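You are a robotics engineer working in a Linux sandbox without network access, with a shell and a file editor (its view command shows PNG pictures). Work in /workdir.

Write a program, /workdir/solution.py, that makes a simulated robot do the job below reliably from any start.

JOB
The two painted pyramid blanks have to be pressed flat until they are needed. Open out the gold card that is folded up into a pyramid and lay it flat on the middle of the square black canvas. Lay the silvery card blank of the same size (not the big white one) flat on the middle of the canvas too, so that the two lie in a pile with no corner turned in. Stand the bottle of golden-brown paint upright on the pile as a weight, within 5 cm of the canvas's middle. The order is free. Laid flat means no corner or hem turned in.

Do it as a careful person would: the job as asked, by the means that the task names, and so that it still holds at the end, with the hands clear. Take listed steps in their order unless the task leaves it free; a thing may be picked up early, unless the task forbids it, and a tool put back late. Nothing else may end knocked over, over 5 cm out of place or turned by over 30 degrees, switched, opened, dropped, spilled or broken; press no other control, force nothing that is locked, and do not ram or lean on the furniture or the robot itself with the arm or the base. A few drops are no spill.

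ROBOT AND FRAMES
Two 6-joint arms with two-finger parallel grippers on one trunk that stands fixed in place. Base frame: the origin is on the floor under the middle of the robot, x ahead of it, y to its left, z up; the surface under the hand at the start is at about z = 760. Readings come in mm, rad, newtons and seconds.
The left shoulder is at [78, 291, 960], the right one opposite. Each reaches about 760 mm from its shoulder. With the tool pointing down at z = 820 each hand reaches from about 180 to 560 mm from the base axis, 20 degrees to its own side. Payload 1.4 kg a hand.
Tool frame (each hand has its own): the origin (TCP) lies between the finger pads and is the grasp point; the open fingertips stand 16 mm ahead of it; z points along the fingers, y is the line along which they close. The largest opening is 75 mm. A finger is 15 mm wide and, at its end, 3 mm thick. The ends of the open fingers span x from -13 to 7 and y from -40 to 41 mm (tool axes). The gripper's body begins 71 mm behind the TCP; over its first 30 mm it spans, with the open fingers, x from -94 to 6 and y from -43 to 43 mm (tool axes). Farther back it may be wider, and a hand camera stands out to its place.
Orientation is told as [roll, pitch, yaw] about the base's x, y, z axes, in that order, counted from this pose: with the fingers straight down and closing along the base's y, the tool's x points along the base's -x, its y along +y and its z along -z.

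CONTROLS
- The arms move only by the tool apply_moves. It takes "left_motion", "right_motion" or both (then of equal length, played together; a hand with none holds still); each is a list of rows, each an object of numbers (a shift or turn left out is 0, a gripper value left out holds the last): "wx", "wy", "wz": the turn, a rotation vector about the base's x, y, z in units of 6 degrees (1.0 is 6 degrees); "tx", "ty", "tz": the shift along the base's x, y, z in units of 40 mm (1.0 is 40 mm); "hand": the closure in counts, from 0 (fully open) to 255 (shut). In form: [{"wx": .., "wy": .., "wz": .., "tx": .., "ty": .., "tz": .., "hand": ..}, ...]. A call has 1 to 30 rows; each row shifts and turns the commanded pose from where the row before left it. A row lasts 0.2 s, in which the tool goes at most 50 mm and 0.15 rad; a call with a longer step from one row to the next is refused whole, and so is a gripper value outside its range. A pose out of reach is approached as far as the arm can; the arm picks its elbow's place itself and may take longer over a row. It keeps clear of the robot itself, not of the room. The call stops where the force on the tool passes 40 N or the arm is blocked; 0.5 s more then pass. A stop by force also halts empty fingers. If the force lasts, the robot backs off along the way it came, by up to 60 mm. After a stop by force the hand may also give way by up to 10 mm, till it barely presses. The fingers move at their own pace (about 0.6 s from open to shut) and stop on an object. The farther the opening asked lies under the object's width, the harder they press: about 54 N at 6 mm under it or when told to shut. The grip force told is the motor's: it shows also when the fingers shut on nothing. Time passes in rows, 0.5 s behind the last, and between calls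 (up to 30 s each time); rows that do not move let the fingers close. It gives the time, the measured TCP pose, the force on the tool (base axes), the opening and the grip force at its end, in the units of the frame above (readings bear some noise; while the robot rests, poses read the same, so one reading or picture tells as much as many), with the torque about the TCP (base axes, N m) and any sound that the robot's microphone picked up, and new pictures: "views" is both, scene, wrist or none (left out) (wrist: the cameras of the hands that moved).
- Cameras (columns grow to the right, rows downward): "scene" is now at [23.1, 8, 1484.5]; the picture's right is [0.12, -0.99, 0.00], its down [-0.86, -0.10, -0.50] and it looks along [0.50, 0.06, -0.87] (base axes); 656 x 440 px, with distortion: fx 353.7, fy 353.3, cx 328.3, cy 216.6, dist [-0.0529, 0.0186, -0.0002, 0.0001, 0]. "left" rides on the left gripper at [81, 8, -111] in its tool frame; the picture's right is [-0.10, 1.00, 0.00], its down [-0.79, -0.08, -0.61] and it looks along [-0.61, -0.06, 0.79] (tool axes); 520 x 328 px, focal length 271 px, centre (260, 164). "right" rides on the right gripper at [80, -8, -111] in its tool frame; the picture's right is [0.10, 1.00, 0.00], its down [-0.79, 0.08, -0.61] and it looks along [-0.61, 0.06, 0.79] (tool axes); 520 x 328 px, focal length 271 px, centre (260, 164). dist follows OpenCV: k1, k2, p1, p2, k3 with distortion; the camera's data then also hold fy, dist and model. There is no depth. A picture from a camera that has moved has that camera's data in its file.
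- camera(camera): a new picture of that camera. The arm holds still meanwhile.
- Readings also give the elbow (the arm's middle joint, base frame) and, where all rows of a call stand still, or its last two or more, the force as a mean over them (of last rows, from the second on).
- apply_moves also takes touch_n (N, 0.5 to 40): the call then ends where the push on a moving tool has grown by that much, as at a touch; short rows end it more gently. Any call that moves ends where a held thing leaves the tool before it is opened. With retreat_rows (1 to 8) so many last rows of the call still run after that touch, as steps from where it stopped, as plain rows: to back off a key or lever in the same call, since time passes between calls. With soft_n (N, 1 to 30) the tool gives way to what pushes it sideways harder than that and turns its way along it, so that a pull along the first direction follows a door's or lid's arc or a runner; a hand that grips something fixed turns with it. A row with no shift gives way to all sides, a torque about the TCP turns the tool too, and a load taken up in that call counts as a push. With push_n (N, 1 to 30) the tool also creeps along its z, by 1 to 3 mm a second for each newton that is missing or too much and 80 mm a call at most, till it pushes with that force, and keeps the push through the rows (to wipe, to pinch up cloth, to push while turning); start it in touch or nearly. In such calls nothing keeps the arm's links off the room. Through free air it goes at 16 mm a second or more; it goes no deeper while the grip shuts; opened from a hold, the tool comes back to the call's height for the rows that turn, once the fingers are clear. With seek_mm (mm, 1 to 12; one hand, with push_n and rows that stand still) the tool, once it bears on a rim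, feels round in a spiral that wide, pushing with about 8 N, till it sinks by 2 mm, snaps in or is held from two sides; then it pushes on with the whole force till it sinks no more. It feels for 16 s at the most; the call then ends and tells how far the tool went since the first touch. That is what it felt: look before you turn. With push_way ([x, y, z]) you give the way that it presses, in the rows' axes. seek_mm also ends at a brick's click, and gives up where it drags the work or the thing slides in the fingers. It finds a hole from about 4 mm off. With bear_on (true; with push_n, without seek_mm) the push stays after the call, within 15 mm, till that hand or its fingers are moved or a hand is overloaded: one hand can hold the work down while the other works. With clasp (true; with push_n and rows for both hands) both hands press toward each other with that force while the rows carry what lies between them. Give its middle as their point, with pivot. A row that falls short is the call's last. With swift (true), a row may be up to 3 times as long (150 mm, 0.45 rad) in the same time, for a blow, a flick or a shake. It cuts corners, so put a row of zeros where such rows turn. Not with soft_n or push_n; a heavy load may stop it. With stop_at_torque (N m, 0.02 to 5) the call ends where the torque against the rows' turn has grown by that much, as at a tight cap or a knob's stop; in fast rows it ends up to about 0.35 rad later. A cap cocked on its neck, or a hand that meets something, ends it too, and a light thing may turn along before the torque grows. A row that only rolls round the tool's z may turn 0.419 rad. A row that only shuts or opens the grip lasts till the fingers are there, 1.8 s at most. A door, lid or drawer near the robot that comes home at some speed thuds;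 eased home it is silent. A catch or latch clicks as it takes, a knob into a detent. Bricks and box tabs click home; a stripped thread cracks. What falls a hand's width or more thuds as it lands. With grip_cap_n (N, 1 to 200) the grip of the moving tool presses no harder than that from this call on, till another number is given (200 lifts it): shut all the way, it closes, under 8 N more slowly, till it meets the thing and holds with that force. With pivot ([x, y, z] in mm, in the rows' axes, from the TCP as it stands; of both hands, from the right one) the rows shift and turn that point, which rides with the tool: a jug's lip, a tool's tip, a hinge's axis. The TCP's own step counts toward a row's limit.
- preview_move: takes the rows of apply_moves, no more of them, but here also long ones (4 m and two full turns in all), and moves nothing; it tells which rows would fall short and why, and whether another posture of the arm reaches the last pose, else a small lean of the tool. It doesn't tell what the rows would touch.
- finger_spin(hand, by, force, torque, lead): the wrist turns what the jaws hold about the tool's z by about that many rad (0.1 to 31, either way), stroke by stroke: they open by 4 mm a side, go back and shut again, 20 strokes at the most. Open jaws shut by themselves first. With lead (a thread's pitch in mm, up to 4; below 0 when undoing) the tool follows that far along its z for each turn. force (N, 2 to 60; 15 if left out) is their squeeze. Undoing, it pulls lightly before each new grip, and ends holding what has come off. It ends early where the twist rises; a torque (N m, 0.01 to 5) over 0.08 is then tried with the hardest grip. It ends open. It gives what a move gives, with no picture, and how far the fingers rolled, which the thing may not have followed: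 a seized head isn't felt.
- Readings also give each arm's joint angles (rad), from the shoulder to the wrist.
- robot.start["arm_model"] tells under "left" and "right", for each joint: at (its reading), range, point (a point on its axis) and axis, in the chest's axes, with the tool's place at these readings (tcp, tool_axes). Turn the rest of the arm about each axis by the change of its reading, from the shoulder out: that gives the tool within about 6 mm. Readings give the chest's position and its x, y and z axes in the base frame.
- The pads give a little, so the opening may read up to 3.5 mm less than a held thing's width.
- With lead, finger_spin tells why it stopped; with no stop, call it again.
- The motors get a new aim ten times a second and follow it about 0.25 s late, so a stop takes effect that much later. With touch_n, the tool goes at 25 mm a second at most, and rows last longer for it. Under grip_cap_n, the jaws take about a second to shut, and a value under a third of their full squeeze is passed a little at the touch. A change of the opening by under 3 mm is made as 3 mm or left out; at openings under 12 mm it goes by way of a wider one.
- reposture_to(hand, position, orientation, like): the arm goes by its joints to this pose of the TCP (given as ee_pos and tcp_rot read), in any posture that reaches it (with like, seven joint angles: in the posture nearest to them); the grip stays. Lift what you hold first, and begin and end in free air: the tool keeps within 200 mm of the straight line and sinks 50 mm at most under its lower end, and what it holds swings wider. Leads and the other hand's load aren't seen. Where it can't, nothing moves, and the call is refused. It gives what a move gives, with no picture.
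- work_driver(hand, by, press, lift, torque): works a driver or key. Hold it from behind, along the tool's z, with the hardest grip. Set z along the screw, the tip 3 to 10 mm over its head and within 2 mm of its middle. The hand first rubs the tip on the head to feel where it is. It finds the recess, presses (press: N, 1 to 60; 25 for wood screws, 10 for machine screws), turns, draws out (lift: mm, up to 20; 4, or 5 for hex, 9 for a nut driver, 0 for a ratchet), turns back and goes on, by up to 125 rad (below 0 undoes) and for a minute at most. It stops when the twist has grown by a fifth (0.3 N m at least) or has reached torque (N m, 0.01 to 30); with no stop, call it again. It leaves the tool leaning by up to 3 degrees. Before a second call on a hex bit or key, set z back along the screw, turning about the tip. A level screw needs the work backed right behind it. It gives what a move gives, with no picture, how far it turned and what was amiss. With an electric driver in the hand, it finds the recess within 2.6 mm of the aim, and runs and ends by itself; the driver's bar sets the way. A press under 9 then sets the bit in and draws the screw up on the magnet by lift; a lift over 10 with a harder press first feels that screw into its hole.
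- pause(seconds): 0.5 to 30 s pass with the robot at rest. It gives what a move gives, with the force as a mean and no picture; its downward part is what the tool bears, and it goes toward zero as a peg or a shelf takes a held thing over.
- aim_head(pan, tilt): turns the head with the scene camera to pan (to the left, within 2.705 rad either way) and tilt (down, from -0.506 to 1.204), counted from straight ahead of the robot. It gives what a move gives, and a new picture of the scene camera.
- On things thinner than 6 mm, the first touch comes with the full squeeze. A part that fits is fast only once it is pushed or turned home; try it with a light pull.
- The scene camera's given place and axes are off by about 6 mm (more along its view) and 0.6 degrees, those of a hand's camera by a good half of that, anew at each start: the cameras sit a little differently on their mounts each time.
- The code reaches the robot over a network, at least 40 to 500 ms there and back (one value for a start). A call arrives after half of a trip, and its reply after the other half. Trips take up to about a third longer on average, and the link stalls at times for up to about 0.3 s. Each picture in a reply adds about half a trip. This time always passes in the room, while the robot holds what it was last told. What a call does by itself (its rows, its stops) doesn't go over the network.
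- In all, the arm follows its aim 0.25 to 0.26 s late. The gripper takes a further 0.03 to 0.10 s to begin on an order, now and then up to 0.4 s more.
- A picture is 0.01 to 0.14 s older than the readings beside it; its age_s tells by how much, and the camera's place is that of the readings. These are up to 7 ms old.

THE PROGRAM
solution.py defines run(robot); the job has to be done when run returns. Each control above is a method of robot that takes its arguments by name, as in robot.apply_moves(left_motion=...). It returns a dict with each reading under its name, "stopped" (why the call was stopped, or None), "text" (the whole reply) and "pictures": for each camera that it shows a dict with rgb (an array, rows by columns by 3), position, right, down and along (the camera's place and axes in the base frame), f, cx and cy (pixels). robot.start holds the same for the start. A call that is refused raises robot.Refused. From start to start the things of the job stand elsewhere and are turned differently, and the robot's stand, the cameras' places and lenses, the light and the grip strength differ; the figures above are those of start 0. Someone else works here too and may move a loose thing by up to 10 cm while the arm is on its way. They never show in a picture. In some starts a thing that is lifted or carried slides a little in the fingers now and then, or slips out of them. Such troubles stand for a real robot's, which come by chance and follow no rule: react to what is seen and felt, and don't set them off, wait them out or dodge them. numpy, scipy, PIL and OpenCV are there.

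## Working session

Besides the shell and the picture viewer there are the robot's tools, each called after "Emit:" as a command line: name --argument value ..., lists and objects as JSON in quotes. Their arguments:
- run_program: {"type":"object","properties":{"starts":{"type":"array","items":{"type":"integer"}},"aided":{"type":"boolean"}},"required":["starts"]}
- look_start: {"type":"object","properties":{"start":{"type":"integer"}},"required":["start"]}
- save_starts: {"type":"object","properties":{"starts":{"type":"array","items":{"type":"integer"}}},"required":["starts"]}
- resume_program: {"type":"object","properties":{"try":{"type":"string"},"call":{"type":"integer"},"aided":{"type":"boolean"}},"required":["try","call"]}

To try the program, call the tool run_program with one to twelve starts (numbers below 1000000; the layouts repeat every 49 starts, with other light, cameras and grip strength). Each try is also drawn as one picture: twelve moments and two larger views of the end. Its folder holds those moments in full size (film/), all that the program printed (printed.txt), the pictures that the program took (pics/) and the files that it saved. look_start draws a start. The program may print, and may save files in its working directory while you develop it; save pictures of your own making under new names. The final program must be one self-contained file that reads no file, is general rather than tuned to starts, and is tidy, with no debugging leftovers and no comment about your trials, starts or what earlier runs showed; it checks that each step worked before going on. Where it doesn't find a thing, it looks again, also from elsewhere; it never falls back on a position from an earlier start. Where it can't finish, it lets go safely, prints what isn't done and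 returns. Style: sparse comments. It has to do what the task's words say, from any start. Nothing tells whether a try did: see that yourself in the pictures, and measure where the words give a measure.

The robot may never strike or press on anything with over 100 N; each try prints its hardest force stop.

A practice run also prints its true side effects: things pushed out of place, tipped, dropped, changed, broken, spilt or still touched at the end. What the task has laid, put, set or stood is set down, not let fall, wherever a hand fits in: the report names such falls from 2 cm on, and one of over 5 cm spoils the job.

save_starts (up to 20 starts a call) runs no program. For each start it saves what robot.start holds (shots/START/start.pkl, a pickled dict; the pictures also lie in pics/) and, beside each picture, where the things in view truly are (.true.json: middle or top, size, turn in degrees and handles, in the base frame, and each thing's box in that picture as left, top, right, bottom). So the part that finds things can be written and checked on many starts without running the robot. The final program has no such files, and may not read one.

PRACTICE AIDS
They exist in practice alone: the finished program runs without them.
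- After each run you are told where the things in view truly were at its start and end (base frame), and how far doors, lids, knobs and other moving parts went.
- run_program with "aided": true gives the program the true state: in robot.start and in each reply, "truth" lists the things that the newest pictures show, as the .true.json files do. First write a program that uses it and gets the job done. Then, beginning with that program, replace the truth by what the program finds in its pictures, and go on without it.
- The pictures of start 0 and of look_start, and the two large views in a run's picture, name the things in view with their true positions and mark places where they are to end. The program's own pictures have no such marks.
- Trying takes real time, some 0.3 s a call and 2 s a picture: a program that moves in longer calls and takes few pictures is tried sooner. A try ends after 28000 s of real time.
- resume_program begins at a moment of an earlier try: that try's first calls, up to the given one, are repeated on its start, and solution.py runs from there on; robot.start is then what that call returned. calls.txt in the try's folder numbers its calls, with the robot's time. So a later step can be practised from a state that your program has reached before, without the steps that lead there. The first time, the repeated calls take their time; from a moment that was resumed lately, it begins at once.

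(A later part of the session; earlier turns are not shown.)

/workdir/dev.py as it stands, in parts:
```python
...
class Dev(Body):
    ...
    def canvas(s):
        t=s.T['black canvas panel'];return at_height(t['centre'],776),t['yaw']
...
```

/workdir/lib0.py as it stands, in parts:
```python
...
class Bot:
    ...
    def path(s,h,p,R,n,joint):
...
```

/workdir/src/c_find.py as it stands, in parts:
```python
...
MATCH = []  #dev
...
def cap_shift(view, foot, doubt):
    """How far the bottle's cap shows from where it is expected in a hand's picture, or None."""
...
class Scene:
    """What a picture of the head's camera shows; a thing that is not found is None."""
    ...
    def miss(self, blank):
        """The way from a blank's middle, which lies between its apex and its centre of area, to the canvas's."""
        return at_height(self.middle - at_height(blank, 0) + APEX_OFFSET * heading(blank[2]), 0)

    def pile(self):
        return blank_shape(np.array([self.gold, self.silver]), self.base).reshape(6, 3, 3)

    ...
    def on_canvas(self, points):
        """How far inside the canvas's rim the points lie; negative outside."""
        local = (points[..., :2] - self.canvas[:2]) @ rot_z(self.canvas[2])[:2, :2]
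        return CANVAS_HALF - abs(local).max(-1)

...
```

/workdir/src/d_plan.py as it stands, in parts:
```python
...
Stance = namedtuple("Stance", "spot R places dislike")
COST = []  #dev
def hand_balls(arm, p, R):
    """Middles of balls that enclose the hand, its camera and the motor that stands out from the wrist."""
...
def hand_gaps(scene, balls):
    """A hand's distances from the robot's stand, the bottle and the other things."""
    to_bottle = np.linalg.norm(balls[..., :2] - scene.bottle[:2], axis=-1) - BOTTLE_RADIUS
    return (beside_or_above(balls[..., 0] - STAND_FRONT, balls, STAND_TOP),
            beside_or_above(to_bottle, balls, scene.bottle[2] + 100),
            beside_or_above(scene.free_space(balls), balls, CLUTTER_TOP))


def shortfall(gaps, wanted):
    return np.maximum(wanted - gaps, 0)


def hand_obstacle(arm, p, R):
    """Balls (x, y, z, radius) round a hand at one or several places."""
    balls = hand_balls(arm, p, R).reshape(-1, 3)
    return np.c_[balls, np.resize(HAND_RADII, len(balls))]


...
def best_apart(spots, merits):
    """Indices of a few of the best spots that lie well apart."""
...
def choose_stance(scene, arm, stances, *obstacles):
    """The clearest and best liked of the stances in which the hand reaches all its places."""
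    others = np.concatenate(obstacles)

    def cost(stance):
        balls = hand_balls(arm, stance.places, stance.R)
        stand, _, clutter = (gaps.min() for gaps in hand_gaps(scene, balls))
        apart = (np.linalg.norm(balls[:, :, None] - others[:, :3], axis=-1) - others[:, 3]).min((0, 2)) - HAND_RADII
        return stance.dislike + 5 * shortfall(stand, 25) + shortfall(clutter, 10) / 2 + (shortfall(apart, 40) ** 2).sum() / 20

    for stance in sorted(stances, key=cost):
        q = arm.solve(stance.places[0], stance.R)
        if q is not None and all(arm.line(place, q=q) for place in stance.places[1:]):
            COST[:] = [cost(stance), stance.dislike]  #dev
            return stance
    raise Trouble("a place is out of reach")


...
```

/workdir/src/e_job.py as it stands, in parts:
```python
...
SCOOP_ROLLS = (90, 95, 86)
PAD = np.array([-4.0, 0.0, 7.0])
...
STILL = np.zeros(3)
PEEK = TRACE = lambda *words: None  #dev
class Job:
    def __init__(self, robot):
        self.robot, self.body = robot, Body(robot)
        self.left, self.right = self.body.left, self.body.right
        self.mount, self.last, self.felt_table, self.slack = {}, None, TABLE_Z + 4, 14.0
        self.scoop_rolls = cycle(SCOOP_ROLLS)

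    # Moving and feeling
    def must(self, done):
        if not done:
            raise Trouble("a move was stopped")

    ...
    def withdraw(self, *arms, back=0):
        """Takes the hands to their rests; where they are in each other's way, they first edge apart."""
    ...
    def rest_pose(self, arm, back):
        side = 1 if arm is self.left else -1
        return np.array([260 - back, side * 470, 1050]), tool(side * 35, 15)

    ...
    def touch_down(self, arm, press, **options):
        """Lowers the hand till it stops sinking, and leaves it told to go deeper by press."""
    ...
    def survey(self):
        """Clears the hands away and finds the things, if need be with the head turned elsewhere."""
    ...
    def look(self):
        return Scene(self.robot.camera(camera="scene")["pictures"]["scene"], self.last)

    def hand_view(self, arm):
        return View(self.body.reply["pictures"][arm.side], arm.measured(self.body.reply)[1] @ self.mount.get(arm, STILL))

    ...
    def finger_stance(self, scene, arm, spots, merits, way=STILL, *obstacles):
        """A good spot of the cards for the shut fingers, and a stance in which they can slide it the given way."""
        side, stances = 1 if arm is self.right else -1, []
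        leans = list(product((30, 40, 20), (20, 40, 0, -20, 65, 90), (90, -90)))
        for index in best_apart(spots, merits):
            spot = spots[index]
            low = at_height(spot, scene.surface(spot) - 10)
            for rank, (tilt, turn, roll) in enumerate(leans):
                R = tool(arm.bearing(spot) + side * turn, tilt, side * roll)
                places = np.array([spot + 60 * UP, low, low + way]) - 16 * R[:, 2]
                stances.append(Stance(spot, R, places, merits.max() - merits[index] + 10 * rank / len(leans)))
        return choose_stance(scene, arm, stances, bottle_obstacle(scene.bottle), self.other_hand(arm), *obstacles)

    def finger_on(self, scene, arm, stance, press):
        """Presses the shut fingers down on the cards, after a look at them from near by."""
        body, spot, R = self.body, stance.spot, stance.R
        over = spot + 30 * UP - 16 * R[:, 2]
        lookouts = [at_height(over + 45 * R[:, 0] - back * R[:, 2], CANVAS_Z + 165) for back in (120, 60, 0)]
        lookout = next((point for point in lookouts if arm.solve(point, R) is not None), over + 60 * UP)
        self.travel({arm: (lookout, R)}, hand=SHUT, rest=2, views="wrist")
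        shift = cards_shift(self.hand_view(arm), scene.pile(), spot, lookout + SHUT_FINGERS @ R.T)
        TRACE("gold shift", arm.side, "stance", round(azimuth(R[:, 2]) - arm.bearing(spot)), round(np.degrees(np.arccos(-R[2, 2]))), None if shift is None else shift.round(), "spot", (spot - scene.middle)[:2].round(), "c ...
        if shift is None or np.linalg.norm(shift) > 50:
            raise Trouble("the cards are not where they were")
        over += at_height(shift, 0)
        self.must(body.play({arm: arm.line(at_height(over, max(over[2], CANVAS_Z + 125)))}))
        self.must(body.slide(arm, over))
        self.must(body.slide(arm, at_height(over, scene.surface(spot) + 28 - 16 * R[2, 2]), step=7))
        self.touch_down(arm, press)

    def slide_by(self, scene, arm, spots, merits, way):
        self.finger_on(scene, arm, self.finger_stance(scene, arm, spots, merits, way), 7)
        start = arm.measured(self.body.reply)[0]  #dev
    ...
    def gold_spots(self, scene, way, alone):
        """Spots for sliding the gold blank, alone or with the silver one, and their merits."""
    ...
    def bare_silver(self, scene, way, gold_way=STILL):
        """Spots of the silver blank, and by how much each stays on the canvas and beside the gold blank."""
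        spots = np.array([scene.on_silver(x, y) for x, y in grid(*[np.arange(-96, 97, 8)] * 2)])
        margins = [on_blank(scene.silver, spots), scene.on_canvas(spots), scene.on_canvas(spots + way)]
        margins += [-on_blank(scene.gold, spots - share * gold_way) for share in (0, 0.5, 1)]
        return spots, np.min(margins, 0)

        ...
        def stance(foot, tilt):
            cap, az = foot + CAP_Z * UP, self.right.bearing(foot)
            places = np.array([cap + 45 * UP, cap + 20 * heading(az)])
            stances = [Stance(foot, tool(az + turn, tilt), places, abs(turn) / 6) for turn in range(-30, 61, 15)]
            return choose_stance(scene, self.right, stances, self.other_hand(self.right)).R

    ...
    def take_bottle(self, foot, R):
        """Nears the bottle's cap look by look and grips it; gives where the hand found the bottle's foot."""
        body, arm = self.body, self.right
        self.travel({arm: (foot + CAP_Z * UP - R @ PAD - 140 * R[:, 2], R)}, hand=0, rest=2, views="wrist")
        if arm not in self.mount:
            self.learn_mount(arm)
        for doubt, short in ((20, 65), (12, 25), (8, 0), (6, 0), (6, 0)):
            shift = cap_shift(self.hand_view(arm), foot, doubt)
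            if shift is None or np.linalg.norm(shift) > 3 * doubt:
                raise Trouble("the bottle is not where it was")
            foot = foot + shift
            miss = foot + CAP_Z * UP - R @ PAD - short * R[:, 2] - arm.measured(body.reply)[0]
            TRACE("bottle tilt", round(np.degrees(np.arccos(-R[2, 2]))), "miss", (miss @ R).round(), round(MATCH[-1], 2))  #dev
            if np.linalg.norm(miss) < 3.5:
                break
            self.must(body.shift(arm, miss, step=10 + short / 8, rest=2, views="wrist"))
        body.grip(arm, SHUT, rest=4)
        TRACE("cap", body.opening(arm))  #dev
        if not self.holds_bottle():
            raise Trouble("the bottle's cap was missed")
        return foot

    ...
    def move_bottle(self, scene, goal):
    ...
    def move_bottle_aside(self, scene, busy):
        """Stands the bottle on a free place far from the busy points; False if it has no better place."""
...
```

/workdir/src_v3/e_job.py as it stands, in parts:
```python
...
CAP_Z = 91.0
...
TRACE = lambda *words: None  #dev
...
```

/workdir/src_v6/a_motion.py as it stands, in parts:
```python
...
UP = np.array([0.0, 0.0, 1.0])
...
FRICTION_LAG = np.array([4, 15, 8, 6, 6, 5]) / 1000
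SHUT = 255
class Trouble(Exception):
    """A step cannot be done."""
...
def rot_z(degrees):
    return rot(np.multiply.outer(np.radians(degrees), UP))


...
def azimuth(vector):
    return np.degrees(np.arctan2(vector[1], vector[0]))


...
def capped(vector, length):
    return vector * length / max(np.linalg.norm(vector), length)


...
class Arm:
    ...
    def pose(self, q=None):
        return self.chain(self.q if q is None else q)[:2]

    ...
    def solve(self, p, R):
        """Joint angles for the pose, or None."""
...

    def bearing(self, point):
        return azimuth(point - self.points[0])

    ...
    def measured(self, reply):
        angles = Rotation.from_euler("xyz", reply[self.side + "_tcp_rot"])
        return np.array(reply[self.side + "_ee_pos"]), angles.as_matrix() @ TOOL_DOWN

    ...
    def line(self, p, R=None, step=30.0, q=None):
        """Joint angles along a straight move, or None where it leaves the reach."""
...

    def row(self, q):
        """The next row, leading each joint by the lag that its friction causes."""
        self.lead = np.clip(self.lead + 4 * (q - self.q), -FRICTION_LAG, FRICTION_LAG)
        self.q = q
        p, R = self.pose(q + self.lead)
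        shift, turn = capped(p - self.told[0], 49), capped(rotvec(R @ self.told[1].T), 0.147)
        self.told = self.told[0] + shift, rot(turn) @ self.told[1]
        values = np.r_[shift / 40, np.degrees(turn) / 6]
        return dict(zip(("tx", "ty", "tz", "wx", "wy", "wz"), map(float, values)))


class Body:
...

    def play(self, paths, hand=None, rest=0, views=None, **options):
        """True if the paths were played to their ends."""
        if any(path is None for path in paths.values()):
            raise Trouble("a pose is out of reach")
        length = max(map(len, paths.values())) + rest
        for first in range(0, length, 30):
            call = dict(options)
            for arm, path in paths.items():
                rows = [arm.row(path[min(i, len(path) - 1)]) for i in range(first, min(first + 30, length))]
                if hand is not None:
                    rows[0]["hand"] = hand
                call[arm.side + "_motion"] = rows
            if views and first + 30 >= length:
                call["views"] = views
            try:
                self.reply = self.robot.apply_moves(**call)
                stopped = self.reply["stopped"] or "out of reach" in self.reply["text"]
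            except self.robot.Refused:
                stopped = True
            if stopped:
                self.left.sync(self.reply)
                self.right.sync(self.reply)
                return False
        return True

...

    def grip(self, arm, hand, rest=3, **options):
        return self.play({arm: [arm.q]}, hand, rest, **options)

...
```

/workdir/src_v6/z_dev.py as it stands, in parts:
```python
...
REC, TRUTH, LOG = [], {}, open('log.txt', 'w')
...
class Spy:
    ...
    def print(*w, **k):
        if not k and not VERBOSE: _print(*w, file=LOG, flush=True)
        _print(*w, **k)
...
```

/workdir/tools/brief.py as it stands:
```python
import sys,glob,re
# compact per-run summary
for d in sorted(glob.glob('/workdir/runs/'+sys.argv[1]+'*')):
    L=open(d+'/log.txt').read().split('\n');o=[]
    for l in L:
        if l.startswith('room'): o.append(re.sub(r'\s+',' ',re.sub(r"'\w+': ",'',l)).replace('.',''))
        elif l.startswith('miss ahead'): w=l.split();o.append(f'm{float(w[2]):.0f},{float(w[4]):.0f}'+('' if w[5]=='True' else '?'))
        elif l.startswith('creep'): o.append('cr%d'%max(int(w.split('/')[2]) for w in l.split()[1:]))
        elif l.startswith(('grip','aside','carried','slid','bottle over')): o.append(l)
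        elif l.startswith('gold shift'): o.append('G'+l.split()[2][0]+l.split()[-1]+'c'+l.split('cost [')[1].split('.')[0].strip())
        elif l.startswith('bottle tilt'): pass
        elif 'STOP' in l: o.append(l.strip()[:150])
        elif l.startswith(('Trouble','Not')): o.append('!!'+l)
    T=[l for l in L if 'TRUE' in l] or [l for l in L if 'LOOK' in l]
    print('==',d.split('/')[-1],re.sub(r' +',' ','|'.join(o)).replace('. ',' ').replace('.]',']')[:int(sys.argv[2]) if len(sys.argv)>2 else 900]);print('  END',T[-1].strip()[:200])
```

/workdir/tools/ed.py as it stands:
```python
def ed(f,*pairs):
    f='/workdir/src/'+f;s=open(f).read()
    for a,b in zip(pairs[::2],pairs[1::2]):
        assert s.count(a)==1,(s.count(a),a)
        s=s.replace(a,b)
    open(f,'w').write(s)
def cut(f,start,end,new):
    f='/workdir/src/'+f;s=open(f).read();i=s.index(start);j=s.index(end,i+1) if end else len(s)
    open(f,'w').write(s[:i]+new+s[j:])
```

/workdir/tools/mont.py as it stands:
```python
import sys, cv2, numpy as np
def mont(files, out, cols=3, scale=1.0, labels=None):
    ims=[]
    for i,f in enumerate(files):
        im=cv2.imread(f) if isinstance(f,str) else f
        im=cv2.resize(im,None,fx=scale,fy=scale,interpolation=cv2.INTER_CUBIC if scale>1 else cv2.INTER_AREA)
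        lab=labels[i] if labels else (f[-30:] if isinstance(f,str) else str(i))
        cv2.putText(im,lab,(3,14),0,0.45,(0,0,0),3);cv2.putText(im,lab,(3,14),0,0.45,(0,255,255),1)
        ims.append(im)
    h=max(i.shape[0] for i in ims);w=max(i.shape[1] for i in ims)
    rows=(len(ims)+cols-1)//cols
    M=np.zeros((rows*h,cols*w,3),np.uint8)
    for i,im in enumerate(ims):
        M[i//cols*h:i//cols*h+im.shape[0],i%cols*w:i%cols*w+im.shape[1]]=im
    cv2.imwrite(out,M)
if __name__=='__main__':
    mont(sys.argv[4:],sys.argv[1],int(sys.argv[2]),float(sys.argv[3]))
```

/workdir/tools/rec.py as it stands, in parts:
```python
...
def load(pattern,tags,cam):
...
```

```bash
cd /workdir && cp -r src src_v7 && python tools/brief.py 041 1100
```

```text
== 041_start120 room [0 0 0] az 38 bottle gap -20 [31 39 48 63 77 87] {44, 0, 15, 70, 21}|aside to [ 360 -420 760]|bottle over 36.1 sag 3 9 true z 10.0 tilt 2 at [ 57 -439]|room [0 0 0] az 38 bottle gap 78 [31 39 45 60 75 87] {41, 0, 15, 70, 21}|m22,-8|cr11|grip 1.4|carried 1.4|Gl0.75c0|Gr0.64c10|Gl0.52c1|slid [-26 -45 0] [-23 -45 1]|Gl0.63c9|bottle over 36.1 sag 3 9 true z 27.0 tilt 2 at [-19 4]
  END TRUE can [291  23] sil [6 9] c14 az 37 top 19 open 1.0 gold [-14 -13] c2 az -136 top 22 open 1.0 w [514 436] bot [-16   8] z 17.0 tilt 0
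== 041_start128 room [0 0 0] az 27 bottle gap 47 [31 16 23 41 61 90] {-1, 0, 44, 89, 22}|m11,-2|m15,-4|cr9|grip 1.6|carried 1.6|Gl0.63c0|Gr0.67c2|Gl0.5c1|slid [ -8 -52 0] [ -5 -51 1]|Gl0.64c7|bottle over 36.1 sag 12 5 true z 43.0 tilt 2 at [-15 -9]
  END TRUE can [351   2] sil [9 9] c11 az 44 top 19 open 1.0 gold [ -9 -16] c4 az -124 top 21 open 1.0 w [564 336] bot [-13  -7] z 17.0 tilt 0
== 041_start130 room [0 0 0] az 35 bottle gap 45 [31 33 34 42 55 71] {42, 0, 15, 72, 23}|m18,-3|cr12|grip 1.5|carried 1.5|Gl0.63c0|Gr0.76c1|Gl0.55c0|slid [-47 -52 0] [-43 -53 1]|Gl0.6c8|STOP call 95 stopped in row 7 (right hand): the held thing left the tool; the commanded pose is now the measured one []|bottle over 0.0 sag 12 0 true z 0.0 tilt 0 at [ 224 -139]|!!Trouble: the bottle was not brought all the way|Gl0.64c8|STOP call 120 stopped in row 12 (right hand): the held thing left the tool; the commanded pose is now the measured one []|bottle over 0.0 sag 10 0 true z 16.0 tilt 0 at [141 -97]|!!Trouble: the bottle was not brought all the way|aside to [ 555 -225 760]|bottle over 35.7 sag 7 9 true z 41.0 tilt 2 at [ 172 -177]|Gl0.59c9|bottle over 36.0 sag 6 4 true z 38.0 tilt 2 at [-17 -11]
  END TRUE can [361 -39] sil [17  3] c8 az 26 top 19 open 1.0 gold [ -8 -18] c7 az -133 top 22 open 1.0 w [564 436] bot [-16 -12] z 17.0 tilt 0
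== 041_start131 room [10 0 0] az 35 bottle gap 9 [29 33 37 57 76 88] {41, 0, 15, 119, 25}|aside to [ 555 -195 760]|bottle over 35.6 sag 7 10 true z 14.0 tilt 2 at [ 253 -241]|room [10 0 0] az 35 bottle gap 52 [30 31 35 51 75 88] {41, 0, 15, 119, 20}|m10,-3|cr10|grip 1.7|carried 1.7|Gl0.65c2|Gr0.56c35|Gl0.44c2|slid [-13 -28 0] [ -9 -28 0]|Gl0.56c11|bottle over 35.6 sag 10 11 true z 36.0 tilt 2 at [-10 -13]
  END TRUE can [296  40] sil [ 1 15] c15 az 47 top 19 open 1.0 gold [-14 -20] c4 az -119 top 22 open 1.0 w [514 386] bot [-6 -9] z 17.0 tilt 0
== 041_start132 room [40 0 0] az 33 bottle gap 103 [31 18 27 36 50 63] {36, 0, 15, 139, 18}|m8,-2|m14,-5|cr9|grip 1.5|carried 1.5|Gl0.59c0|Gr0.79c31|Gl0.53c0|slid [-46 -41 0] [-42 -43 3]|Gl0.53c0|slid [ -9 -16 0] [ -5 -16 2]|Gl0.63c7|STOP call 126 stopped in row 17 (right hand): the held thing left the tool; the commanded pose is now the measured one []|bottle over 0.0 sag 13 0 true z 16.0 tilt 0 at [ 98 -116]|!!Trouble: the bottle was not brought all the way|aside to [ 495 -195 760]|bottle over 34.5 sag 8 5 true z 31.0 tilt 1 at [ 92 -233]|Gl0.63c8|bottle over 34.8 sag 6 9 true z 30.0 tilt 2 at [-19 5]
  END TRUE can [399  41] sil [21 -2] c8 az 18 top 19 open 1.0 gold [-11   1] c12 az -160 top 22 open 1.0 w [564 436] bot [-17   9] z 17.0 tilt 0
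== 041_start133 room [ 30 -20 0] az 37 bottle gap 58 [30 33 34 46 58 69] {41, 0, 15, 157, 43}|m13,-3|cr15|grip 1.4|carried 1.4|Gl0.58c0|Gr0.76c33|Gl0.58c0|slid [ -8 -35 0] [ -4 -31 1]|Gl0.6c8|bottle over 35.8 sag 10 10 true z 34.0 tilt 2 at [-28 15]
  END TRUE can [376 106] sil [14 10] c9 az 21 top 19 open 1.0 gold [-20   3] c15 az -150 top 23 open 1.0 w [564 486] bot [-26  18] z 17.0 tilt 0
== 041_start134 room [0 0 0] az 27 bottle gap 184 [31 20 21 48 61 78] {39, 0, 15, 169, 20}|m22,-10|m15,-8|cr8|grip 1.5|carried 1.5|Gl0.58c2|Gr0.77c208|Gl0.47c3|!!Trouble: a pose is out of reach|Gr0.57c204|Gl0.48c3|!!Trouble: a pose is out of reach|Gr0.57c163|Gl0.49c5|!!Trouble: a pose is out of reach|Gr0.57c128|Gl0.41c5|!!Trouble: a pose is out of reach|Gr0.58c114|Gl0.44c6|!!Trouble: a pose is out of reach|Gr0.59c116|Gl0.71c6|slid [-18 -42 0] [-13 -39 0]|Gl0.64c0|slid [-27 -28 0] [-22 -28 2]|Gl0.57c7|STOP call 194 stopped in row 11 (right hand): the held thing left the tool; the commanded pose is now the measured one []|bottle over 0.0 sag 9 0 true z 0.0 tilt 0 at [ 225 -350]|!!Trouble: the bottle was not brought all the way|Gl0.55c7|bottle over 35.9 sag 8 7 true z 36.0 tilt 2 at [-15 0]
  END TRUE can [355  28] sil [22  4] c8 az 34 top 19 open 1.0 gold [-7 -4] c13 az -142 top 22 open 1.0 w [564 336] bot [-14   2] z 17.0 tilt 0
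== 041_start135 room [0 0 0] az 36 bottle gap 172 [29 30 40 59 80 89] {62, 0, 99, 100, 23}|m-4,12|m17,-6|cr11|grip 1.4|carried 1.4|Gl0.57c0|Gr0.66c0|Gl0.54c1|slid [-31 -65 0] [-30 -61 -0]|Gl0.58c5|STOP call 104 stopped in row 2 (right hand): the held thing left the tool; the commanded pose is now the measured one []|!!Trouble: the bottle's cap was missed|Gl0.62c5|!!Trouble: the bottle's cap was missed|Gl0.61c5|bottle over 35.5 sag 14 17 true z 32.0 tilt 3 at [ -5 -24]
  END TRUE can [369  81] sil [18 14] c3 az 46 top 18 open 1.0 gold [ -7 -12] c8 az -126 top 22 open 1.0 w [564 436] bot [ -2 -22] z 17.0 tilt 0
```

```bash
cd /workdir && cut -c1-230 runs/041_start134/log.txt | sed -n 8,60p; echo ------; cut -c1-230 runs/041_start135/log.txt | grep -v TRUE | sed -n 18,70p
```

```text
miss ahead 21.6 aside -10.0 True
touch right tip z 767 lag -4 held 12 now 0.5
miss ahead 15.2 aside -7.9 True
creep -0/0.7/8 1/0.3/7 2/0.3/8 1/0.7/8 1/0.4/8
grip 1.5
carried 1.5
[43] LOOK can [350.  21.  90.] sil [25, 18, 34, 0] gold [43, 57, 227, 85] bot [279, -404, 760] [0.79 0.82 0.67 0.67 0.8 ]
    TRUE can [355  28] sil [26 19] c8 az 33 top 46 open 1.0 gold [44 56] c69 az -133 top 101 open 0.76 w [564 336] bot [ 273 -407] z 0.0 tilt 0
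[49] LOOK can [349.  21.  90.] sil [13, 8, 34, 0] gold [34, 48, 227, 85] bot [279, -404, 760] [0.84 0.83 0.66 0.67 0.82]
    TRUE can [355  28] sil [15  7] c6 az 33 top 20 open 1.0 gold [34 47] c57 az -133 top 102 open 0.79 w [564 336] bot [ 273 -407] z 0.0 tilt 0
gold shift left stance 20 30 [  3. -10.   3.] spot [46. 61.] cost [2. 2.] 0.58
touch left tip z 789 lag -3 held 9 now 0.6
[60] LOOK can [349.  21.  90.] sil [13, 0, 32, 0] gold [10, 24, 224, 31] bot [280, -404, 760] [0.8  0.82 0.84 0.84 0.74]
    TRUE can [355  28] sil [15 -0] c13 az 32 top 21 open 1.0 gold [ 8 23] c42 az -136 top 50 open 1.0 w [564 336] bot [ 273 -407] z 0.0 tilt 0
pin [-47. -56.   1.] 28
gold shift right stance 40 40 [-3.  4. -2.] spot [-41. -81.] cost [208.  36.] 0.77
touch right tip z 776 lag -2 held 9 now 0.0
gold shift left stance -90 30 [19. -8. -9.] spot [80. 63.] cost [3. 3.] 0.47
Trouble: a pose is out of reach
[74] LOOK can [349.  21.  90.] sil [14, 4, 32, 0] gold [12, 28, 224, 31] bot [280, -405, 760] [0.81 0.82 0.84 0.84 0.74]
    TRUE can [355  28] sil [18  4] c7 az 32 top 21 open 1.0 gold [11 27] c47 az -136 top 50 open 1.0 w [564 336] bot [ 273 -407] z 0.0 tilt 0
pin [-45. -52.   1.] 28
gold shift right stance 20 40 [ 2.  3. -6.] spot [-39. -76.] cost [204.  36.] 0.57
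touch right tip z 773 lag -4 held 8 now -0.3
gold shift left stance -90 30 [20. -6. -9.] spot [82. 67.] cost [3. 3.] 0.48
Trouble: a pose is out of reach
[90] LOOK can [349.  21.  90.] sil [18, 10, 32, 0] gold [16, 32, 225, 31] bot [280, -405, 760] [0.8  0.82 0.84 0.84 0.73]
    TRUE can [355  28] sil [23 10] c3 az 32 top 21 open 1.0 gold [15 33] c53 az -136 top 50 open 1.0 w [564 336] bot [ 273 -407] z 0.0 tilt 0
pin [-40. -47.   1.] 28
gold shift right stance 20 40 [ 3.  1. -5.] spot [-34. -71.] cost [163.  36.] 0.57
touch right tip z 773 lag -4 held 7 now -0.2
gold shift left stance -90 30 [20. -4. -9.] spot [85. 72.] cost [5. 3.] 0.49
Trouble: a pose is out of reach
[106] LOOK can [350.  21.  90.] sil [24, 15, 33, 0] gold [20, 38, 225, 31] bot [279, -404, 760] [0.79 0.83 0.84 0.84 0.73]
    TRUE can [355  28] sil [28 15] c9 az 32 top 21 open 1.0 gold [20 38] c60 az -136 top 50 open 1.0 w [564 336] bot [ 273 -407] z 0.0 tilt 0
pin [-34. -42.   1.] 28
gold shift right stance 20 40 [ 2.  2. -5.] spot [-28. -66.] cost [128.  36.] 0.57
touch right tip z 773 lag -3 held 7 now -0.2
gold shift left stance -90 30 [21. -5. -8.] spot [89. 78.] cost [5. 3.] 0.41
Trouble: a pose is out of reach
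[122] LOOK can [349.  21.  90.] sil [29, 20, 33, 0] gold [24, 42, 225, 32] bot [280, -405, 760] [0.78 0.82 0.84 0.84 0.74]
    TRUE can [355  28] sil [32 20] c15 az 32 top 21 open 1.0 gold [23 42] c66 az -135 top 50 open 1.0 w [564 336] bot [ 273 -407] z 0.0 tilt 0
pin [-29. -37.   1.] 28
gold shift right stance 20 40 [ 1.  1. -5.] spot [-23. -61.] cost [114.  36.] 0.58
touch right tip z 773 lag -2 held 6 now -0.2
gold shift left stance -90 30 [21. -4. -6.] spot [93. 83.] cost [6. 3.] 0.44
Trouble: a pose is out of reach
[138] LOOK can [349.  21.  90.] sil [34, 25, 33, 0] gold [28, 47, 226, 31] bot [280, -405, 760] [0.79 0.82 0.84 0.84 0.74]
    TRUE can [355  28] sil [37 26] c22 az 33 top 21 open 1.0 gold [27 47] c72 az -135 top 50 open 1.0 w [564 336] bot [ 273 -407] z 0.0 tilt 0
pin [-24. -32.   1.] 28
gold shift right stance 20 40 [ 1.  2. -5.] spot [-18. -56.] cost [116.  36.] 0.59
touch right tip z 773 lag -3 held 7 now -0.2
gold shift left stance -20 30 [21. -1.  9.] spot [96. 88.] cost [6. 0.] 0.71
------
pin [-33. -60.   1.] 28
gold shift right stance 20 30 [-0. 24. 19.] spot [-33. -60.] cost [0. 0.] 0.66
touch right tip z 792 lag -3 held 12 now 0.3
gold shift left stance -40 30 [ -5.   3. -11.] spot [66. 90.] cost [1. 1.] 0.54
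touch left tip z 775 lag -4 held 9 now 0.5
slid [-31. -65.   0.] [-30. -61.  -0.]
[87] LOOK can [368.  84.  56.] sil [14, 15, 46, 0] gold [-5, -5, 235, 24] bot [395, -283, 760] [0.89 0.82 0.88 0.9  0.67]
gold shift left stance -40 30 [ -3.  -3. -20.] spot [ 9. 74.] cost [5. 5.] 0.58
touch left tip z 775 lag -3 held 9 now 0.6
bottle tilt 64 miss [-27.   6.  61.] 0.79
bottle tilt 64 miss [ 6.  0. 41.] 0.73
bottle tilt 64 miss [-2. -2. 29.] 0.75
bottle tilt 64 miss [ 3. -2. -2.] 0.75
bottle tilt 64 miss [-13.  -1.   3.] 0.56
  STOP call 104 stopped in row 2 (right hand): the held thing left the tool; the commanded pose is now the measured one []
cap 0.0
Trouble: the bottle's cap was missed
[109] LOOK can [369.  84.  56.] sil [14, 15, 46, 0] gold [-5, -5, 234, 24] bot [395, -286, 760] [0.89 0.83 0.89 0.91 0.68]
gold shift left stance -40 30 [ -8.  -3. -11.] spot [ 9. 73.] cost [5. 5.] 0.62
touch left tip z 776 lag -2 held 9 now 0.6
bottle tilt 64 miss [-33.   6.  62.] 0.8
bottle tilt 64 miss [11.  3. 36.] 0.69
bottle tilt 64 miss [ 1. -1. 31.] 0.72
bottle tilt 64 miss [-0. -3. -6.] 0.74
bottle tilt 64 miss [-12.  -2.   1.] 0.61
cap 0.0
Trouble: the bottle's cap was missed
[131] LOOK can [368.  84.  56.] sil [15, 15, 45, 0] gold [-4, -7, 234, 21] bot [402, -288, 760] [0.9  0.83 0.88 0.91 0.66]
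gold shift left stance -40 30 [ -6.  -3. -15.] spot [11. 71.] cost [5. 5.] 0.61
touch left tip z 775 lag -2 held 8 now 0.7
bottle tilt 68 miss [-37.   4.  57.] 0.8
bottle tilt 68 miss [13.  2. 39.] 0.71
bottle tilt 68 miss [-0.  0. 31.] 0.76
bottle tilt 68 miss [-4. -0.  6.] 0.52
bottle tilt 68 miss [-0.  1.  1.] 0.49
cap 35.5
bottle over 35.5 sag 14 17 true z 32.0 tilt 3 at [ -5. -24.]
touch right tip z 887 lag -18 held 11 now 0.3
[164] LOOK can [369.  83.  56.] sil [15, 13, 44, 0] gold [-4, -10, 234, 0] bot [-1, -21, 778] [0.9  0.84 0.84 0.79 0.85 0.65]
Done.
```

```bash
cd /workdir && cat tools/rec.py | head -30; python - <<'E'
import pickle,numpy as np
np.set_printoptions(suppress=True,precision=1,linewidth=200)
R=pickle.load(open('runs/041_start135/rec.pkl','rb'))
for i,(tag,P,T,L) in enumerate(R):
    if tag=='take_bottle':
        print(i,np.array(L['right_ee_pos']),np.degrees(L['right_tcp_rot']),np.array(L['right_joint angles'])*1000//1, T['gold paint bottle']['centre'])
E
```

```text
import sys,glob,pickle,cv2,numpy as np,re
sys.path.insert(0,'/workdir/tools')
from mont import mont
def load(pattern,tags,cam):
    out=[]
    for r in sorted(glob.glob('/workdir/runs/'+pattern+'*')):
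        try: R=pickle.load(open(r+'/rec.pkl','rb'))
        except Exception: continue
        for tag,P,T,rep in R:
            if re.fullmatch(tags,tag) and cam in P:
                p=dict(P[cam]);p['rgb']=cv2.imdecode(p['rgb'],1);out.append((r.split('/')[-1],tag,p,T,rep))
    return out
if __name__=='__main__':
    # pattern tags cam cols scale [x0 y0 x1 y1]
    D=load(*sys.argv[1:4]);box=list(map(int,sys.argv[6:10]))
    ims=[d[2]['rgb'][:,:,::-1].copy() for d in D]
    if box: ims=[i[box[1]:box[3],box[0]:box[2]] for i in ims]
    mont(ims,'/workdir/view/a.png',int(sys.argv[4]),float(sys.argv[5]),[d[0].replace('start','')+' '+d[1] for d in D])
17 [ 629.2 -215.9  910.8] [ -0.1 -63.5   8.2] [ 148.  565.    0. 1766. -297. 1578.    2.] [756.0, -197.0, 807.0]
18 [ 692.7 -200.4  910.1] [ -0.3 -63.7   8.7] [ 159.  796.    0. 1374. -140. 1583.    3.] [756.0, -197.0, 807.0]
19 [ 726.6 -195.2  884.3] [ -0.3 -63.7   8.6] [ 159.  977.    0. 1147.  -93. 1583.    3.] [756.0, -197.0, 807.0]
20 [ 753.7 -194.9  874.4] [ -0.2 -64.    8.4] [ 152. 1127.    0.  899.   -2. 1580.    2.] [756.0, -197.0, 807.0]
21 [ 748.6 -196.9  866.1] [ -0.3 -63.2   8.4] [ 150. 1115.    0.  944.  -21. 1580.    2.] [756.0, -197.0, 807.0]
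22 [ 759.3 -197.4  886.7] [ -0.1 -64.3   8.4] [ 145. 1143.    0.  824.   54. 1571.    0.] [756.0, -197.0, 807.0]
25 [ 628.  -219.7  907.1] [ -0.6 -63.6   8.2] [ 143.  565.    0. 1785. -321. 1581.    0.] [757.0, -200.0, 807.0]
26 [ 698.4 -205.2  911.4] [ -0.6 -63.7   8.5] [ 150.  812.    0. 1340. -122. 1583.    2.] [757.0, -200.0, 807.0]
27 [ 724.9 -199.3  887.4] [ -0.6 -63.9   8.7] [ 154.  962.    0. 1168. -101. 1583.    2.] [757.0, -200.0, 807.0]
28 [ 754.6 -197.   869.5] [ -0.6 -63.7   8.5] [ 150. 1141.    0.  888.    2. 1583.    0.] [757.0, -200.0, 807.0]
29 [ 747.3 -200.4  864.5] [ -0.7 -62.6   8.5] [ 147. 1114.    0.  946.  -12. 1581.    0.] [757.0, -200.0, 807.0]
30 [ 756.1 -200.4  891. ] [ -0.7 -64.6   8.3] [ 145. 1110.    0.  873.   31. 1581.    0.] [757.0, -200.0, 807.0]
33 [ 631.4 -222.4  894.9] [ -0.2 -67.4   7.5] [ 138.  600.    0. 1850. -485. 1580.    2.] [765.0, -203.0, 807.0]
34 [ 699.  -208.   911.6] [ -0.4 -67.9   7.9] [ 147.  796.    0. 1429. -269. 1587.    3.] [765.0, -203.0, 807.0]
35 [ 729.1 -204.3  886.2] [ -0.4 -68.    7.9] [ 147.  958.    0. 1239. -241. 1585.    3.] [765.0, -203.0, 807.0]
36 [ 757.9 -199.3  875.1] [ -0.4 -68.1   7.8] [ 147. 1114.    0.  984. -145. 1585.    3.] [765.0, -203.0, 807.0]
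37 [ 765.6 -200.   875.9] [ -0.4 -68.    7.8] [ 143. 1154.    0.  899.  -99. 1585.    3.] [765.0, -203.0, 807.0]
```

```bash
cd /workdir && cat tools/tscene.py; cat > /tmp/t134.py <<'E'
import sys,pickle
sys.path[:0]=['/workdir/src','/workdir/tools']
from e_job import *
import d_plan
from rec import load
np.set_printoptions(suppress=True,precision=2,linewidth=200)
class Rb: pass
rb=Rb(); rb.start=pickle.load(open('/workdir/shots/36/start.pkl','rb'))
D=load('041_start134','survey','scene')
last=None
for d in D[:3]: last=Scene(d[2],last)
s=last; print(s.gold,s.silver,s.canvas)
job=Job(rb)
for arm in (job.left,job.right): arm.q=arm.solve(*job.rest_pose(arm,0))
print(job.left.limits)
way=s.miss(s.gold)-s.miss(s.silver)
pins,margins=job.bare_silver(s,STILL,way)
spots,merits=job.gold_spots(s,way,True)
c=job.finger_stance(s,job.left,spots,merits,way);print(c.spot,c.places,COST,azimuth(c.R[:,2]),c.R[:,0])
q=job.left.solve(c.places[0],c.R);print(q,[job.left.line(p,q=q)[-1] for p in c.places[1:]])
ob=hand_obstacle(job.left,c.places,c.R)
p=job.finger_stance(s,job.right,pins,4*margins,STILL,ob);print(p.spot,COST,azimuth(p.R[:,2]),p.R[:,0])
balls=hand_balls(job.right,p.places,p.R);print([g.min() for g in hand_gaps(s,balls)],balls[1])
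for i in best_apart(pins,4*margins): print(pins[i],margins[i])
E
python /tmp/t134.py
```

```text
import sys,time;sys.path[:0]=['/workdir/tools','/workdir/src']
from tfind import *
last=prev=None;ALL=[]
for run,tag,p,T,rep in load(sys.argv[1],sys.argv[2],'scene'):
    if run!=prev: last=None
    prev=run
    if last and abs(wrap(tsilver(T)[2]-last.silver[2]))>15:
        turn=tsilver(T)[2]-last.silver[2];last.silver[2]+=turn;last.gold[2]+=turn
    MATCH.clear();t=time.time();s=Scene(p,last)
    if not s.missing(): last=s
    e=[np.array(eval(d(a,b,per) or '[999,0,0]'),float) for a,b,per in ((s.canvas,tcanvas(T),90),(s.gold,tgold(T),360),(s.silver,tsilver(T),360),(s.bottle,tbottle(T),360))]
    bad=max(np.abs(x[:2]-e[0][:2]).max() for x in e)>float(sys.argv[3]) or max(abs(x[2]) for x in e)>5 or min(MATCH)<0.48
    ALL.append([MATCH[0],MATCH[1],MATCH[-2],MATCH[-1]])
    if bad or abs(e[1][-1])>12: print(run[-7:],tag[:6],'c',d(s.canvas,tcanvas(T),90),'g',d(s.gold,tgold(T)),'s',d(s.silver,tsilver(T)),'b',d(s.bottle,tbottle(T)),np.round(MATCH,2))
print(len(ALL),np.min(ALL,0).round(2),np.percentile(ALL,10,axis=0).round(2))
[358.9   44.92 224.34  31.27] [360.81  21.17  32.27   0.  ] [348.52  20.87  90.19]
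[[-2.58  3.02]
 [-1.54  2.06]
 [ 0.03  3.05]
 [-1.54  1.54]
 [ 0.03  3.11]
 [-2.06  2.06]]
[428.64  84.12 787.11] [[420.77  85.56 860.96]
 [420.77  85.56 779.86]
 [397.71  42.08 779.86]] [np.float64(1.6666666666666667), np.float64(1.6666666666666667)] -10.354886733695944 [-0.18 -0.98 -0.  ]
[0.5  0.25 2.18 0.21 1.73 1.85] [array([ 0.5 ,  0.49,  2.27, -0.12,  1.73,  1.85]), array([ 0.65,  0.5 ,  2.24, -0.07,  1.8 ,  1.98])]
[307.75 -59.64 777.  ] [np.float64(208.79327376208389), np.float64(35.888856304208886)] 84.15523352490658 [-0.99  0.1  -0.  ]
[np.float64(15.309308448996305), np.float64(252.7785560945798), np.float64(286.25726318359375)] [[ 306.71  -69.87  778.26]
 [ 319.34  -93.78  805.07]
 [ 344.85 -129.34  844.14]
 [ 341.97 -157.48  877.84]
 [ 211.31 -137.64  870.18]
 [ 264.36 -139.84  866.35]
 [ 339.61 -180.5   905.42]
 [ 403.49 -153.18  933.68]]
[301.71 -35.07 777.  ] 27.99998401220739
[307.75 -59.64 777.  ] 19.99999215837739
```

```bash
cd /workdir && cat tools/ed.py && cat tools/exp.py && python - <<'E'
import sys; sys.path.insert(0,'tools')
from ed import *
ed('src/a_motion.py',
'''    def row(self, q):
        """The next row, leading each joint by the lag that its friction causes."""
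        self.lead = np.clip(self.lead + 4 * (q - self.q), -FRICTION_LAG, FRICTION_LAG)''',
'''    def row(self, q, gain):
        """The next row, leading each joint by the lag that its friction causes."""
        self.lead = np.clip(self.lead + gain * (q - self.q), -FRICTION_LAG, FRICTION_LAG)''',
'def play(self, paths, hand=None, rest=0, views=None, **options):','def play(self, paths, hand=None, rest=0, views=None, gain=4, **options):',
'arm.row(path[min(i, len(path) - 1)])','arm.row(path[min(i, len(path) - 1)], gain)',
'''    def grip(self, arm, hand''','''    def settle(self, arm, p):
        """Nudges the hand till it reads at p, without the lead for friction, which overshoots in small moves."""
        for _ in range(8):
            miss = p - arm.measured(self.reply)[0]
            if np.linalg.norm(miss) < 2.5 or not self.shift(arm, capped(miss, 8), gain=0):
                break

    def grip(self, arm, hand''',
'''    def bearing(self, point):''','''    def leeway(self, q):
        return min((q - self.limits[:, 0]).min(), (self.limits[:, 1] - q).min())

    def bearing(self, point):''')
ed('src/d_plan.py',
'''        if q is not None and all(arm.line(place, q=q) for place in stance.places[1:]):
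''','''        paths = [q is not None and arm.line(place, q=q) for place in stance.places]
        if all(path and arm.leeway(path[-1]) > 0.18 for path in paths):
''')
cut('src/e_job.py','        for doubt, short in ((20, 65)','        body.grip(arm, SHUT, rest=4)\n        TRACE("cap"','''        for doubt, short in ((20, 65), (12, 25), (8, 0), (6, 0), (6, 0), (6, 0), (6, 0)):
            shift = cap_shift(self.hand_view(arm), foot, doubt)
            if shift is None or np.linalg.norm(shift) > 3 * doubt:
                raise Trouble("the bottle is not where it was")
            foot = foot + shift
            goal = foot + CAP_Z * UP - R @ PAD - short * R[:, 2]
            miss = goal - arm.measured(body.reply)[0]
            TRACE("bottle tilt", round(np.degrees(np.arccos(-R[2, 2]))), "miss", (miss @ R).round(), round(MATCH[-1], 2))  #dev
            if not short and (abs(miss @ R) < (3, 4, 4)).all():
                break
            if np.linalg.norm(miss) > 15:
                self.must(body.shift(arm, miss, step=10 + short / 8))
            if not short:
                body.settle(arm, goal)
            body.grip(arm, 0, rest=1, views="wrist")
''')
ed('src/e_job.py',
'''        self.scoop_rolls = cycle(SCOOP_ROLLS)
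''','''        self.scoop_rolls, self.failed_leans = cycle(SCOOP_ROLLS), []
''',
'''                stances.append(Stance(spot, R, places, merits.max() - merits[index] + 10 * rank / len(leans)))
''','''                failures = sum(np.vdot(R, failed) > 2.97 for failed in self.failed_leans)
                dislike = merits.max() - merits[index] + 10 * rank / len(leans) + 25 * failures
                stances.append(Stance(spot, R, places, dislike))
''',
'''        over = spot + 30 * UP - 16 * R[:, 2]
''','''        self.failed_leans.append(R)
        over = spot + 30 * UP - 16 * R[:, 2]
''',
'''        self.touch_down(arm, press)

    def slide_by''','''        self.touch_down(arm, press)
        self.failed_leans.pop()

    def slide_by''')
E
grep -n 'TRACE("cap"' -B4 -A4 src/e_job.py; python /tmp/t134.py | head -20; grep -n "LOOK" runs/041_start133/log.txt | cut -c1-60; grep -n "LOOK" runs/041_start128/log.txt | cut -c1-60
```

```text
def ed(f,*pairs):
    f='/workdir/src/'+f;s=open(f).read()
    for a,b in zip(pairs[::2],pairs[1::2]):
        assert s.count(a)==1,(s.count(a),a)
        s=s.replace(a,b)
    open(f,'w').write(s)
def cut(f,start,end,new):
    f='/workdir/src/'+f;s=open(f).read();i=s.index(start);j=s.index(end,i+1) if end else len(s)
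    open(f,'w').write(s[:i]+new+s[j:])
import sys,subprocess
# python tools/exp.py file.py  -> dev build + appended experiment
subprocess.run(['python','/workdir/build.py'])
open('/workdir/solution.py','a').write('\n'+open(sys.argv[1]).read())
371-            if np.linalg.norm(miss) < 3.5:
372-                break
373-            self.must(body.shift(arm, miss, step=10 + short / 8, rest=2, views="wrist"))
374-        body.grip(arm, SHUT, rest=4)
375:        TRACE("cap", body.opening(arm))  #dev
376-        if not self.holds_bottle():
377-            raise Trouble("the bottle's cap was missed")
378-        return foot
379-
[358.9   44.92 224.34  31.27] [360.81  21.17  32.27   0.  ] [348.52  20.87  90.19]
[[-2.58  3.02]
 [-1.54  2.06]
 [ 0.03  3.05]
 [-1.54  1.54]
 [ 0.03  3.11]
 [-2.06  2.06]]
[428.64  84.12 787.11] [[420.77  85.56 860.96]
 [420.77  85.56 779.86]
 [397.71  42.08 779.86]] [np.float64(1.6666666666666667), np.float64(1.6666666666666667)] -10.354886733695944 [-0.18 -0.98 -0.  ]
[0.5  0.25 2.18 0.21 1.73 1.85] [array([ 0.5 ,  0.49,  2.27, -0.12,  1.73,  1.85]), array([ 0.65,  0.5 ,  2.24, -0.07,  1.8 ,  1.98])]
[307.75 -59.64 777.  ] [np.float64(208.79327376208389), np.float64(35.888856304208886)] 84.15523352490658 [-0.99  0.1  -0.  ]
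[np.float64(15.309308448996305), np.float64(252.7785560945798), np.float64(286.25726318359375)] [[ 306.71  -69.87  778.26]
 [ 319.34  -93.78  805.07]
 [ 344.85 -129.34  844.14]
 [ 341.97 -157.48  877.84]
 [ 211.31 -137.64  870.18]
 [ 264.36 -139.84  866.35]
 [ 339.61 -180.5   905.42]
 [ 403.49 -153.18  933.68]]
1:[3] LOOK can [365. 118.  15.] sil [321, 80, 345, 0] gold [
13:[48] LOOK can [364. 118.  15.] sil [22, 12, 23, 0] gold [
15:[54] LOOK can [365. 118.  15.] sil [11, 10, 23, 0] gold [
19:[66] LOOK can [368. 119.  15.] sil [10, 6, 22, 0] gold [-
27:[90] LOOK can [365. 119.  15.] sil [14, 9, 23, 0] gold [-
38:[124] LOOK can [364. 117.  15.] sil [18, 8, 22, 0] gold [
1:[3] LOOK can [339.  -2.  61.] sil [338, 35, 346, 0] gold [
14:[42] LOOK can [340.  -2.  61.] sil [26, 20, 47, 0] gold [
16:[48] LOOK can [340.  -2.  61.] sil [10, 14, 47, 0] gold [
20:[61] LOOK can [340.  -2.  61.] sil [7, 7, 45, 0] gold [-5
28:[83] LOOK can [339.  -2.  61.] sil [9, 13, 44, 0] gold [-
39:[114] LOOK can [340.  -2.  61.] sil [10, 11, 43, 0] gold Traceback (most recent call last):
  File "<stdin>", line 3, in <module>
  File "/workdir/tools/ed.py", line 2, in ed
    f='/workdir/src/'+f;s=open(f).read()
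                          ~~~~^^^
FileNotFoundError: [Errno 2] No such file or directory: '/workdir/src/src/a_motion.py'
```

```bash
cd /workdir && python - <<'E'
import sys; sys.path.insert(0,'tools')
from ed import *
ed('a_motion.py',
'''    def row(self, q):
        """The next row, leading each joint by the lag that its friction causes."""
        self.lead = np.clip(self.lead + 4 * (q - self.q), -FRICTION_LAG, FRICTION_LAG)''',
'''    def row(self, q, gain):
        """The next row, leading each joint by the lag that its friction causes."""
        self.lead = np.clip(self.lead + gain * (q - self.q), -FRICTION_LAG, FRICTION_LAG)''',
'def play(self, paths, hand=None, rest=0, views=None, **options):','def play(self, paths, hand=None, rest=0, views=None, gain=4):',
'            call = dict(options)\n','            call = {}\n',
'arm.row(path[min(i, len(path) - 1)])','arm.row(path[min(i, len(path) - 1)], gain)',
'''    def grip(self, arm, hand''','''    def settle(self, arm, p):
        """Nudges the hand till it reads at p, without the lead for friction, which overshoots in small moves."""
        for _ in range(8):
            miss = p - arm.measured(self.reply)[0]
            if np.linalg.norm(miss) < 2.5 or not self.shift(arm, capped(miss, 8), gain=0):
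                break

    def grip(self, arm, hand''',
'''    def bearing(self, point):''','''    def leeway(self, q):
        return min((q - self.limits[:, 0]).min(), (self.limits[:, 1] - q).min())

    def bearing(self, point):''')
ed('d_plan.py',
'''        if q is not None and all(arm.line(place, q=q) for place in stance.places[1:]):
''','''        paths = (arm.line(place, q=q) for place in stance.places)
        if q is not None and all(path and arm.leeway(path[-1]) > 0.18 for path in paths):
''')
cut('e_job.py','        for doubt, short in ((20, 65)','        body.grip(arm, SHUT, rest=4)\n        TRACE("cap"','''        for doubt, short in ((20, 65), (12, 25), (8, 0), (6, 0), (6, 0), (6, 0), (6, 0)):
            shift = cap_shift(self.hand_view(arm), foot, doubt)
            if shift is None or np.linalg.norm(shift) > 3 * doubt:
                raise Trouble("the bottle is not where it was")
            foot = foot + shift
            goal = foot + CAP_Z * UP - R @ PAD - short * R[:, 2]
            miss = goal - arm.measured(body.reply)[0]
            TRACE("bottle tilt", round(np.degrees(np.arccos(-R[2, 2]))), "miss", (miss @ R).round(), round(MATCH[-1], 2))  #dev
            if not short and (abs(miss @ R) < (3, 4, 4)).all():
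                break
            if np.linalg.norm(miss) > 15:
                self.must(body.shift(arm, miss, step=10 + short / 8))
            if not short:
                body.settle(arm, goal)
            body.grip(arm, 0, rest=1, views="wrist")
''')
ed('e_job.py',
'''        self.scoop_rolls = cycle(SCOOP_ROLLS)
''','''        self.scoop_rolls, self.failed_leans = cycle(SCOOP_ROLLS), []
''',
'''                stances.append(Stance(spot, R, places, merits.max() - merits[index] + 10 * rank / len(leans)))
''','''                failures = sum(np.vdot(R, failed) > 2.97 for failed in self.failed_leans)
                dislike = merits.max() - merits[index] + 10 * rank / len(leans) + 25 * failures
                stances.append(Stance(spot, R, places, dislike))
''',
'''        over = spot + 30 * UP - 16 * R[:, 2]
''','''        self.failed_leans.append(R)
        over = spot + 30 * UP - 16 * R[:, 2]
''',
'''        self.touch_down(arm, press)

    def slide_by''','''        self.touch_down(arm, press)
        self.failed_leans.pop()

    def slide_by''')
E
grep -n "touch_n\|soft_n\|grip_cap" src/*.py; python /tmp/t134.py | sed -n 8,14p
```

```text
[428.64  84.12 787.11] [[420.77  85.56 860.96]
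 [420.77  85.56 779.86]
 [397.71  42.08 779.86]] [np.float64(1.9444444444444444), np.float64(1.9444444444444444)] -10.354886733695944 [ 0.18  0.98 -0.  ]
[ 0.73  0.38  1.99  0.31  1.83 -1.08] [array([ 0.73,  0.58,  2.08,  0.02,  1.83, -1.08]), array([ 0.86,  0.63,  2.  ,  0.1 ,  1.89, -0.96])]
[307.75 -59.64 777.  ] [np.float64(199.15100023436537), np.float64(35.611078526431115)] 64.15523352490658 [ 0.9  -0.44 -0.  ]
[np.float64(7.572835594649604), np.float64(289.6257399588929), np.float64(281.1739501953125)] [[ 303.27  -68.89  778.26]
 [ 279.96  -82.6   805.07]
```

```bash
cd /workdir && python - <<'E'
import sys; sys.path.insert(0,'tools')
from ed import *
ed('d_plan.py','''        return stance.dislike + 5 * shortfall(stand, 25) + shortfall(clutter, 10) / 2 + (shortfall(apart, 40) ** 2).sum() / 20
''','''        crowding = shortfall(stand, 35) ** 2 / 5 + shortfall(clutter, 10) / 2 + (shortfall(apart, 40) ** 2).sum() / 20
        return stance.dislike + crowding
''')
E
cat > /tmp/e7.py <<'E'
VERBOSE=False
def _run(robot):
    job=Job(robot)
    rng=np.random.default_rng(int(abs(robot.start['right_ee_pos'][0])*10))
    for k in range(6):
        scene=job.survey()
        b=TRUTH['gold paint bottle']
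        if b['tilt']>5: break
        if scene.on_canvas(scene.bottle)>-70:
            job.move_bottle_aside(scene,scene.pile().reshape(-1,3)); scene=job.survey()
        d=rng.uniform(-34,8)
        def carry(places,tools,d=d,scene=scene):
            arm=job.right
            feet=places-places[0]+scene.bottle
            fine=np.linspace(0,len(places)-1,400)
            dep=np.interp(fine,np.arange(len(places)),scene.on_canvas(feet))
            t=fine[np.argmax(dep>d)]
            path=[arm.q]
            for i in range(int(t)+1): path+=arm.line(places[i],tools[i],20,path[-1])
            p=places[int(t)]+(t%1)*(places[int(t)+1]-places[int(t)])
            path+=arm.line(p,tools[int(t)],20,path[-1])
            job.body.play({arm:path},rest=2)
            a=PEEK(job)
            c=np.array(TRUTH['gold paint bottle']['centre'],float)
            tc=TRUTH['black canvas panel']
            loc=(c[:2]-tc['centre'][:2])@rot_z(tc['turn'] if 'turn' in tc else scene.canvas[2])[:2,:2]
            job.body.grip(arm,0,rest=5)
            job.body.shift(arm,-60*arm.pose()[1][:,2]+10*UP,step=20)
            print('DROP d',round(d),'true',round(135-abs(loc).max()),a,'->',PEEK(job))
            return True
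        job.carry_bottle=carry
        job.move_bottle(scene,scene.middle+2*UP)
        del job.carry_bottle
        if TRUTH['gold paint bottle']['tilt']>5:
            job.withdraw(job.right); job.look(); break
E
python tools/exp.py /tmp/e7.py; python - <<'E'
import pickle
R=pickle.load(open('/workdir/runs/041_start133/rec.pkl','rb'))
print(R[0][2]['black canvas panel']); print(R[0][2]['gold paint bottle'])
E
```

```text
{'name': 'black canvas panel', 'centre': [376.0, 106.0, 768.0], 'size': [270.0, 270.0, 16.0], 'yaw': 15.0, 'tilt': 0, 'foot_top_z': [760.0, 776.0]}
{'name': 'gold paint bottle', 'centre': [523.0, -167.0, 807.0], 'size': [64.0, 64.0, 94.0], 'yaw': -68.0, 'tilt': 0, 'foot_top_z': [760.0, 854.0]}
```

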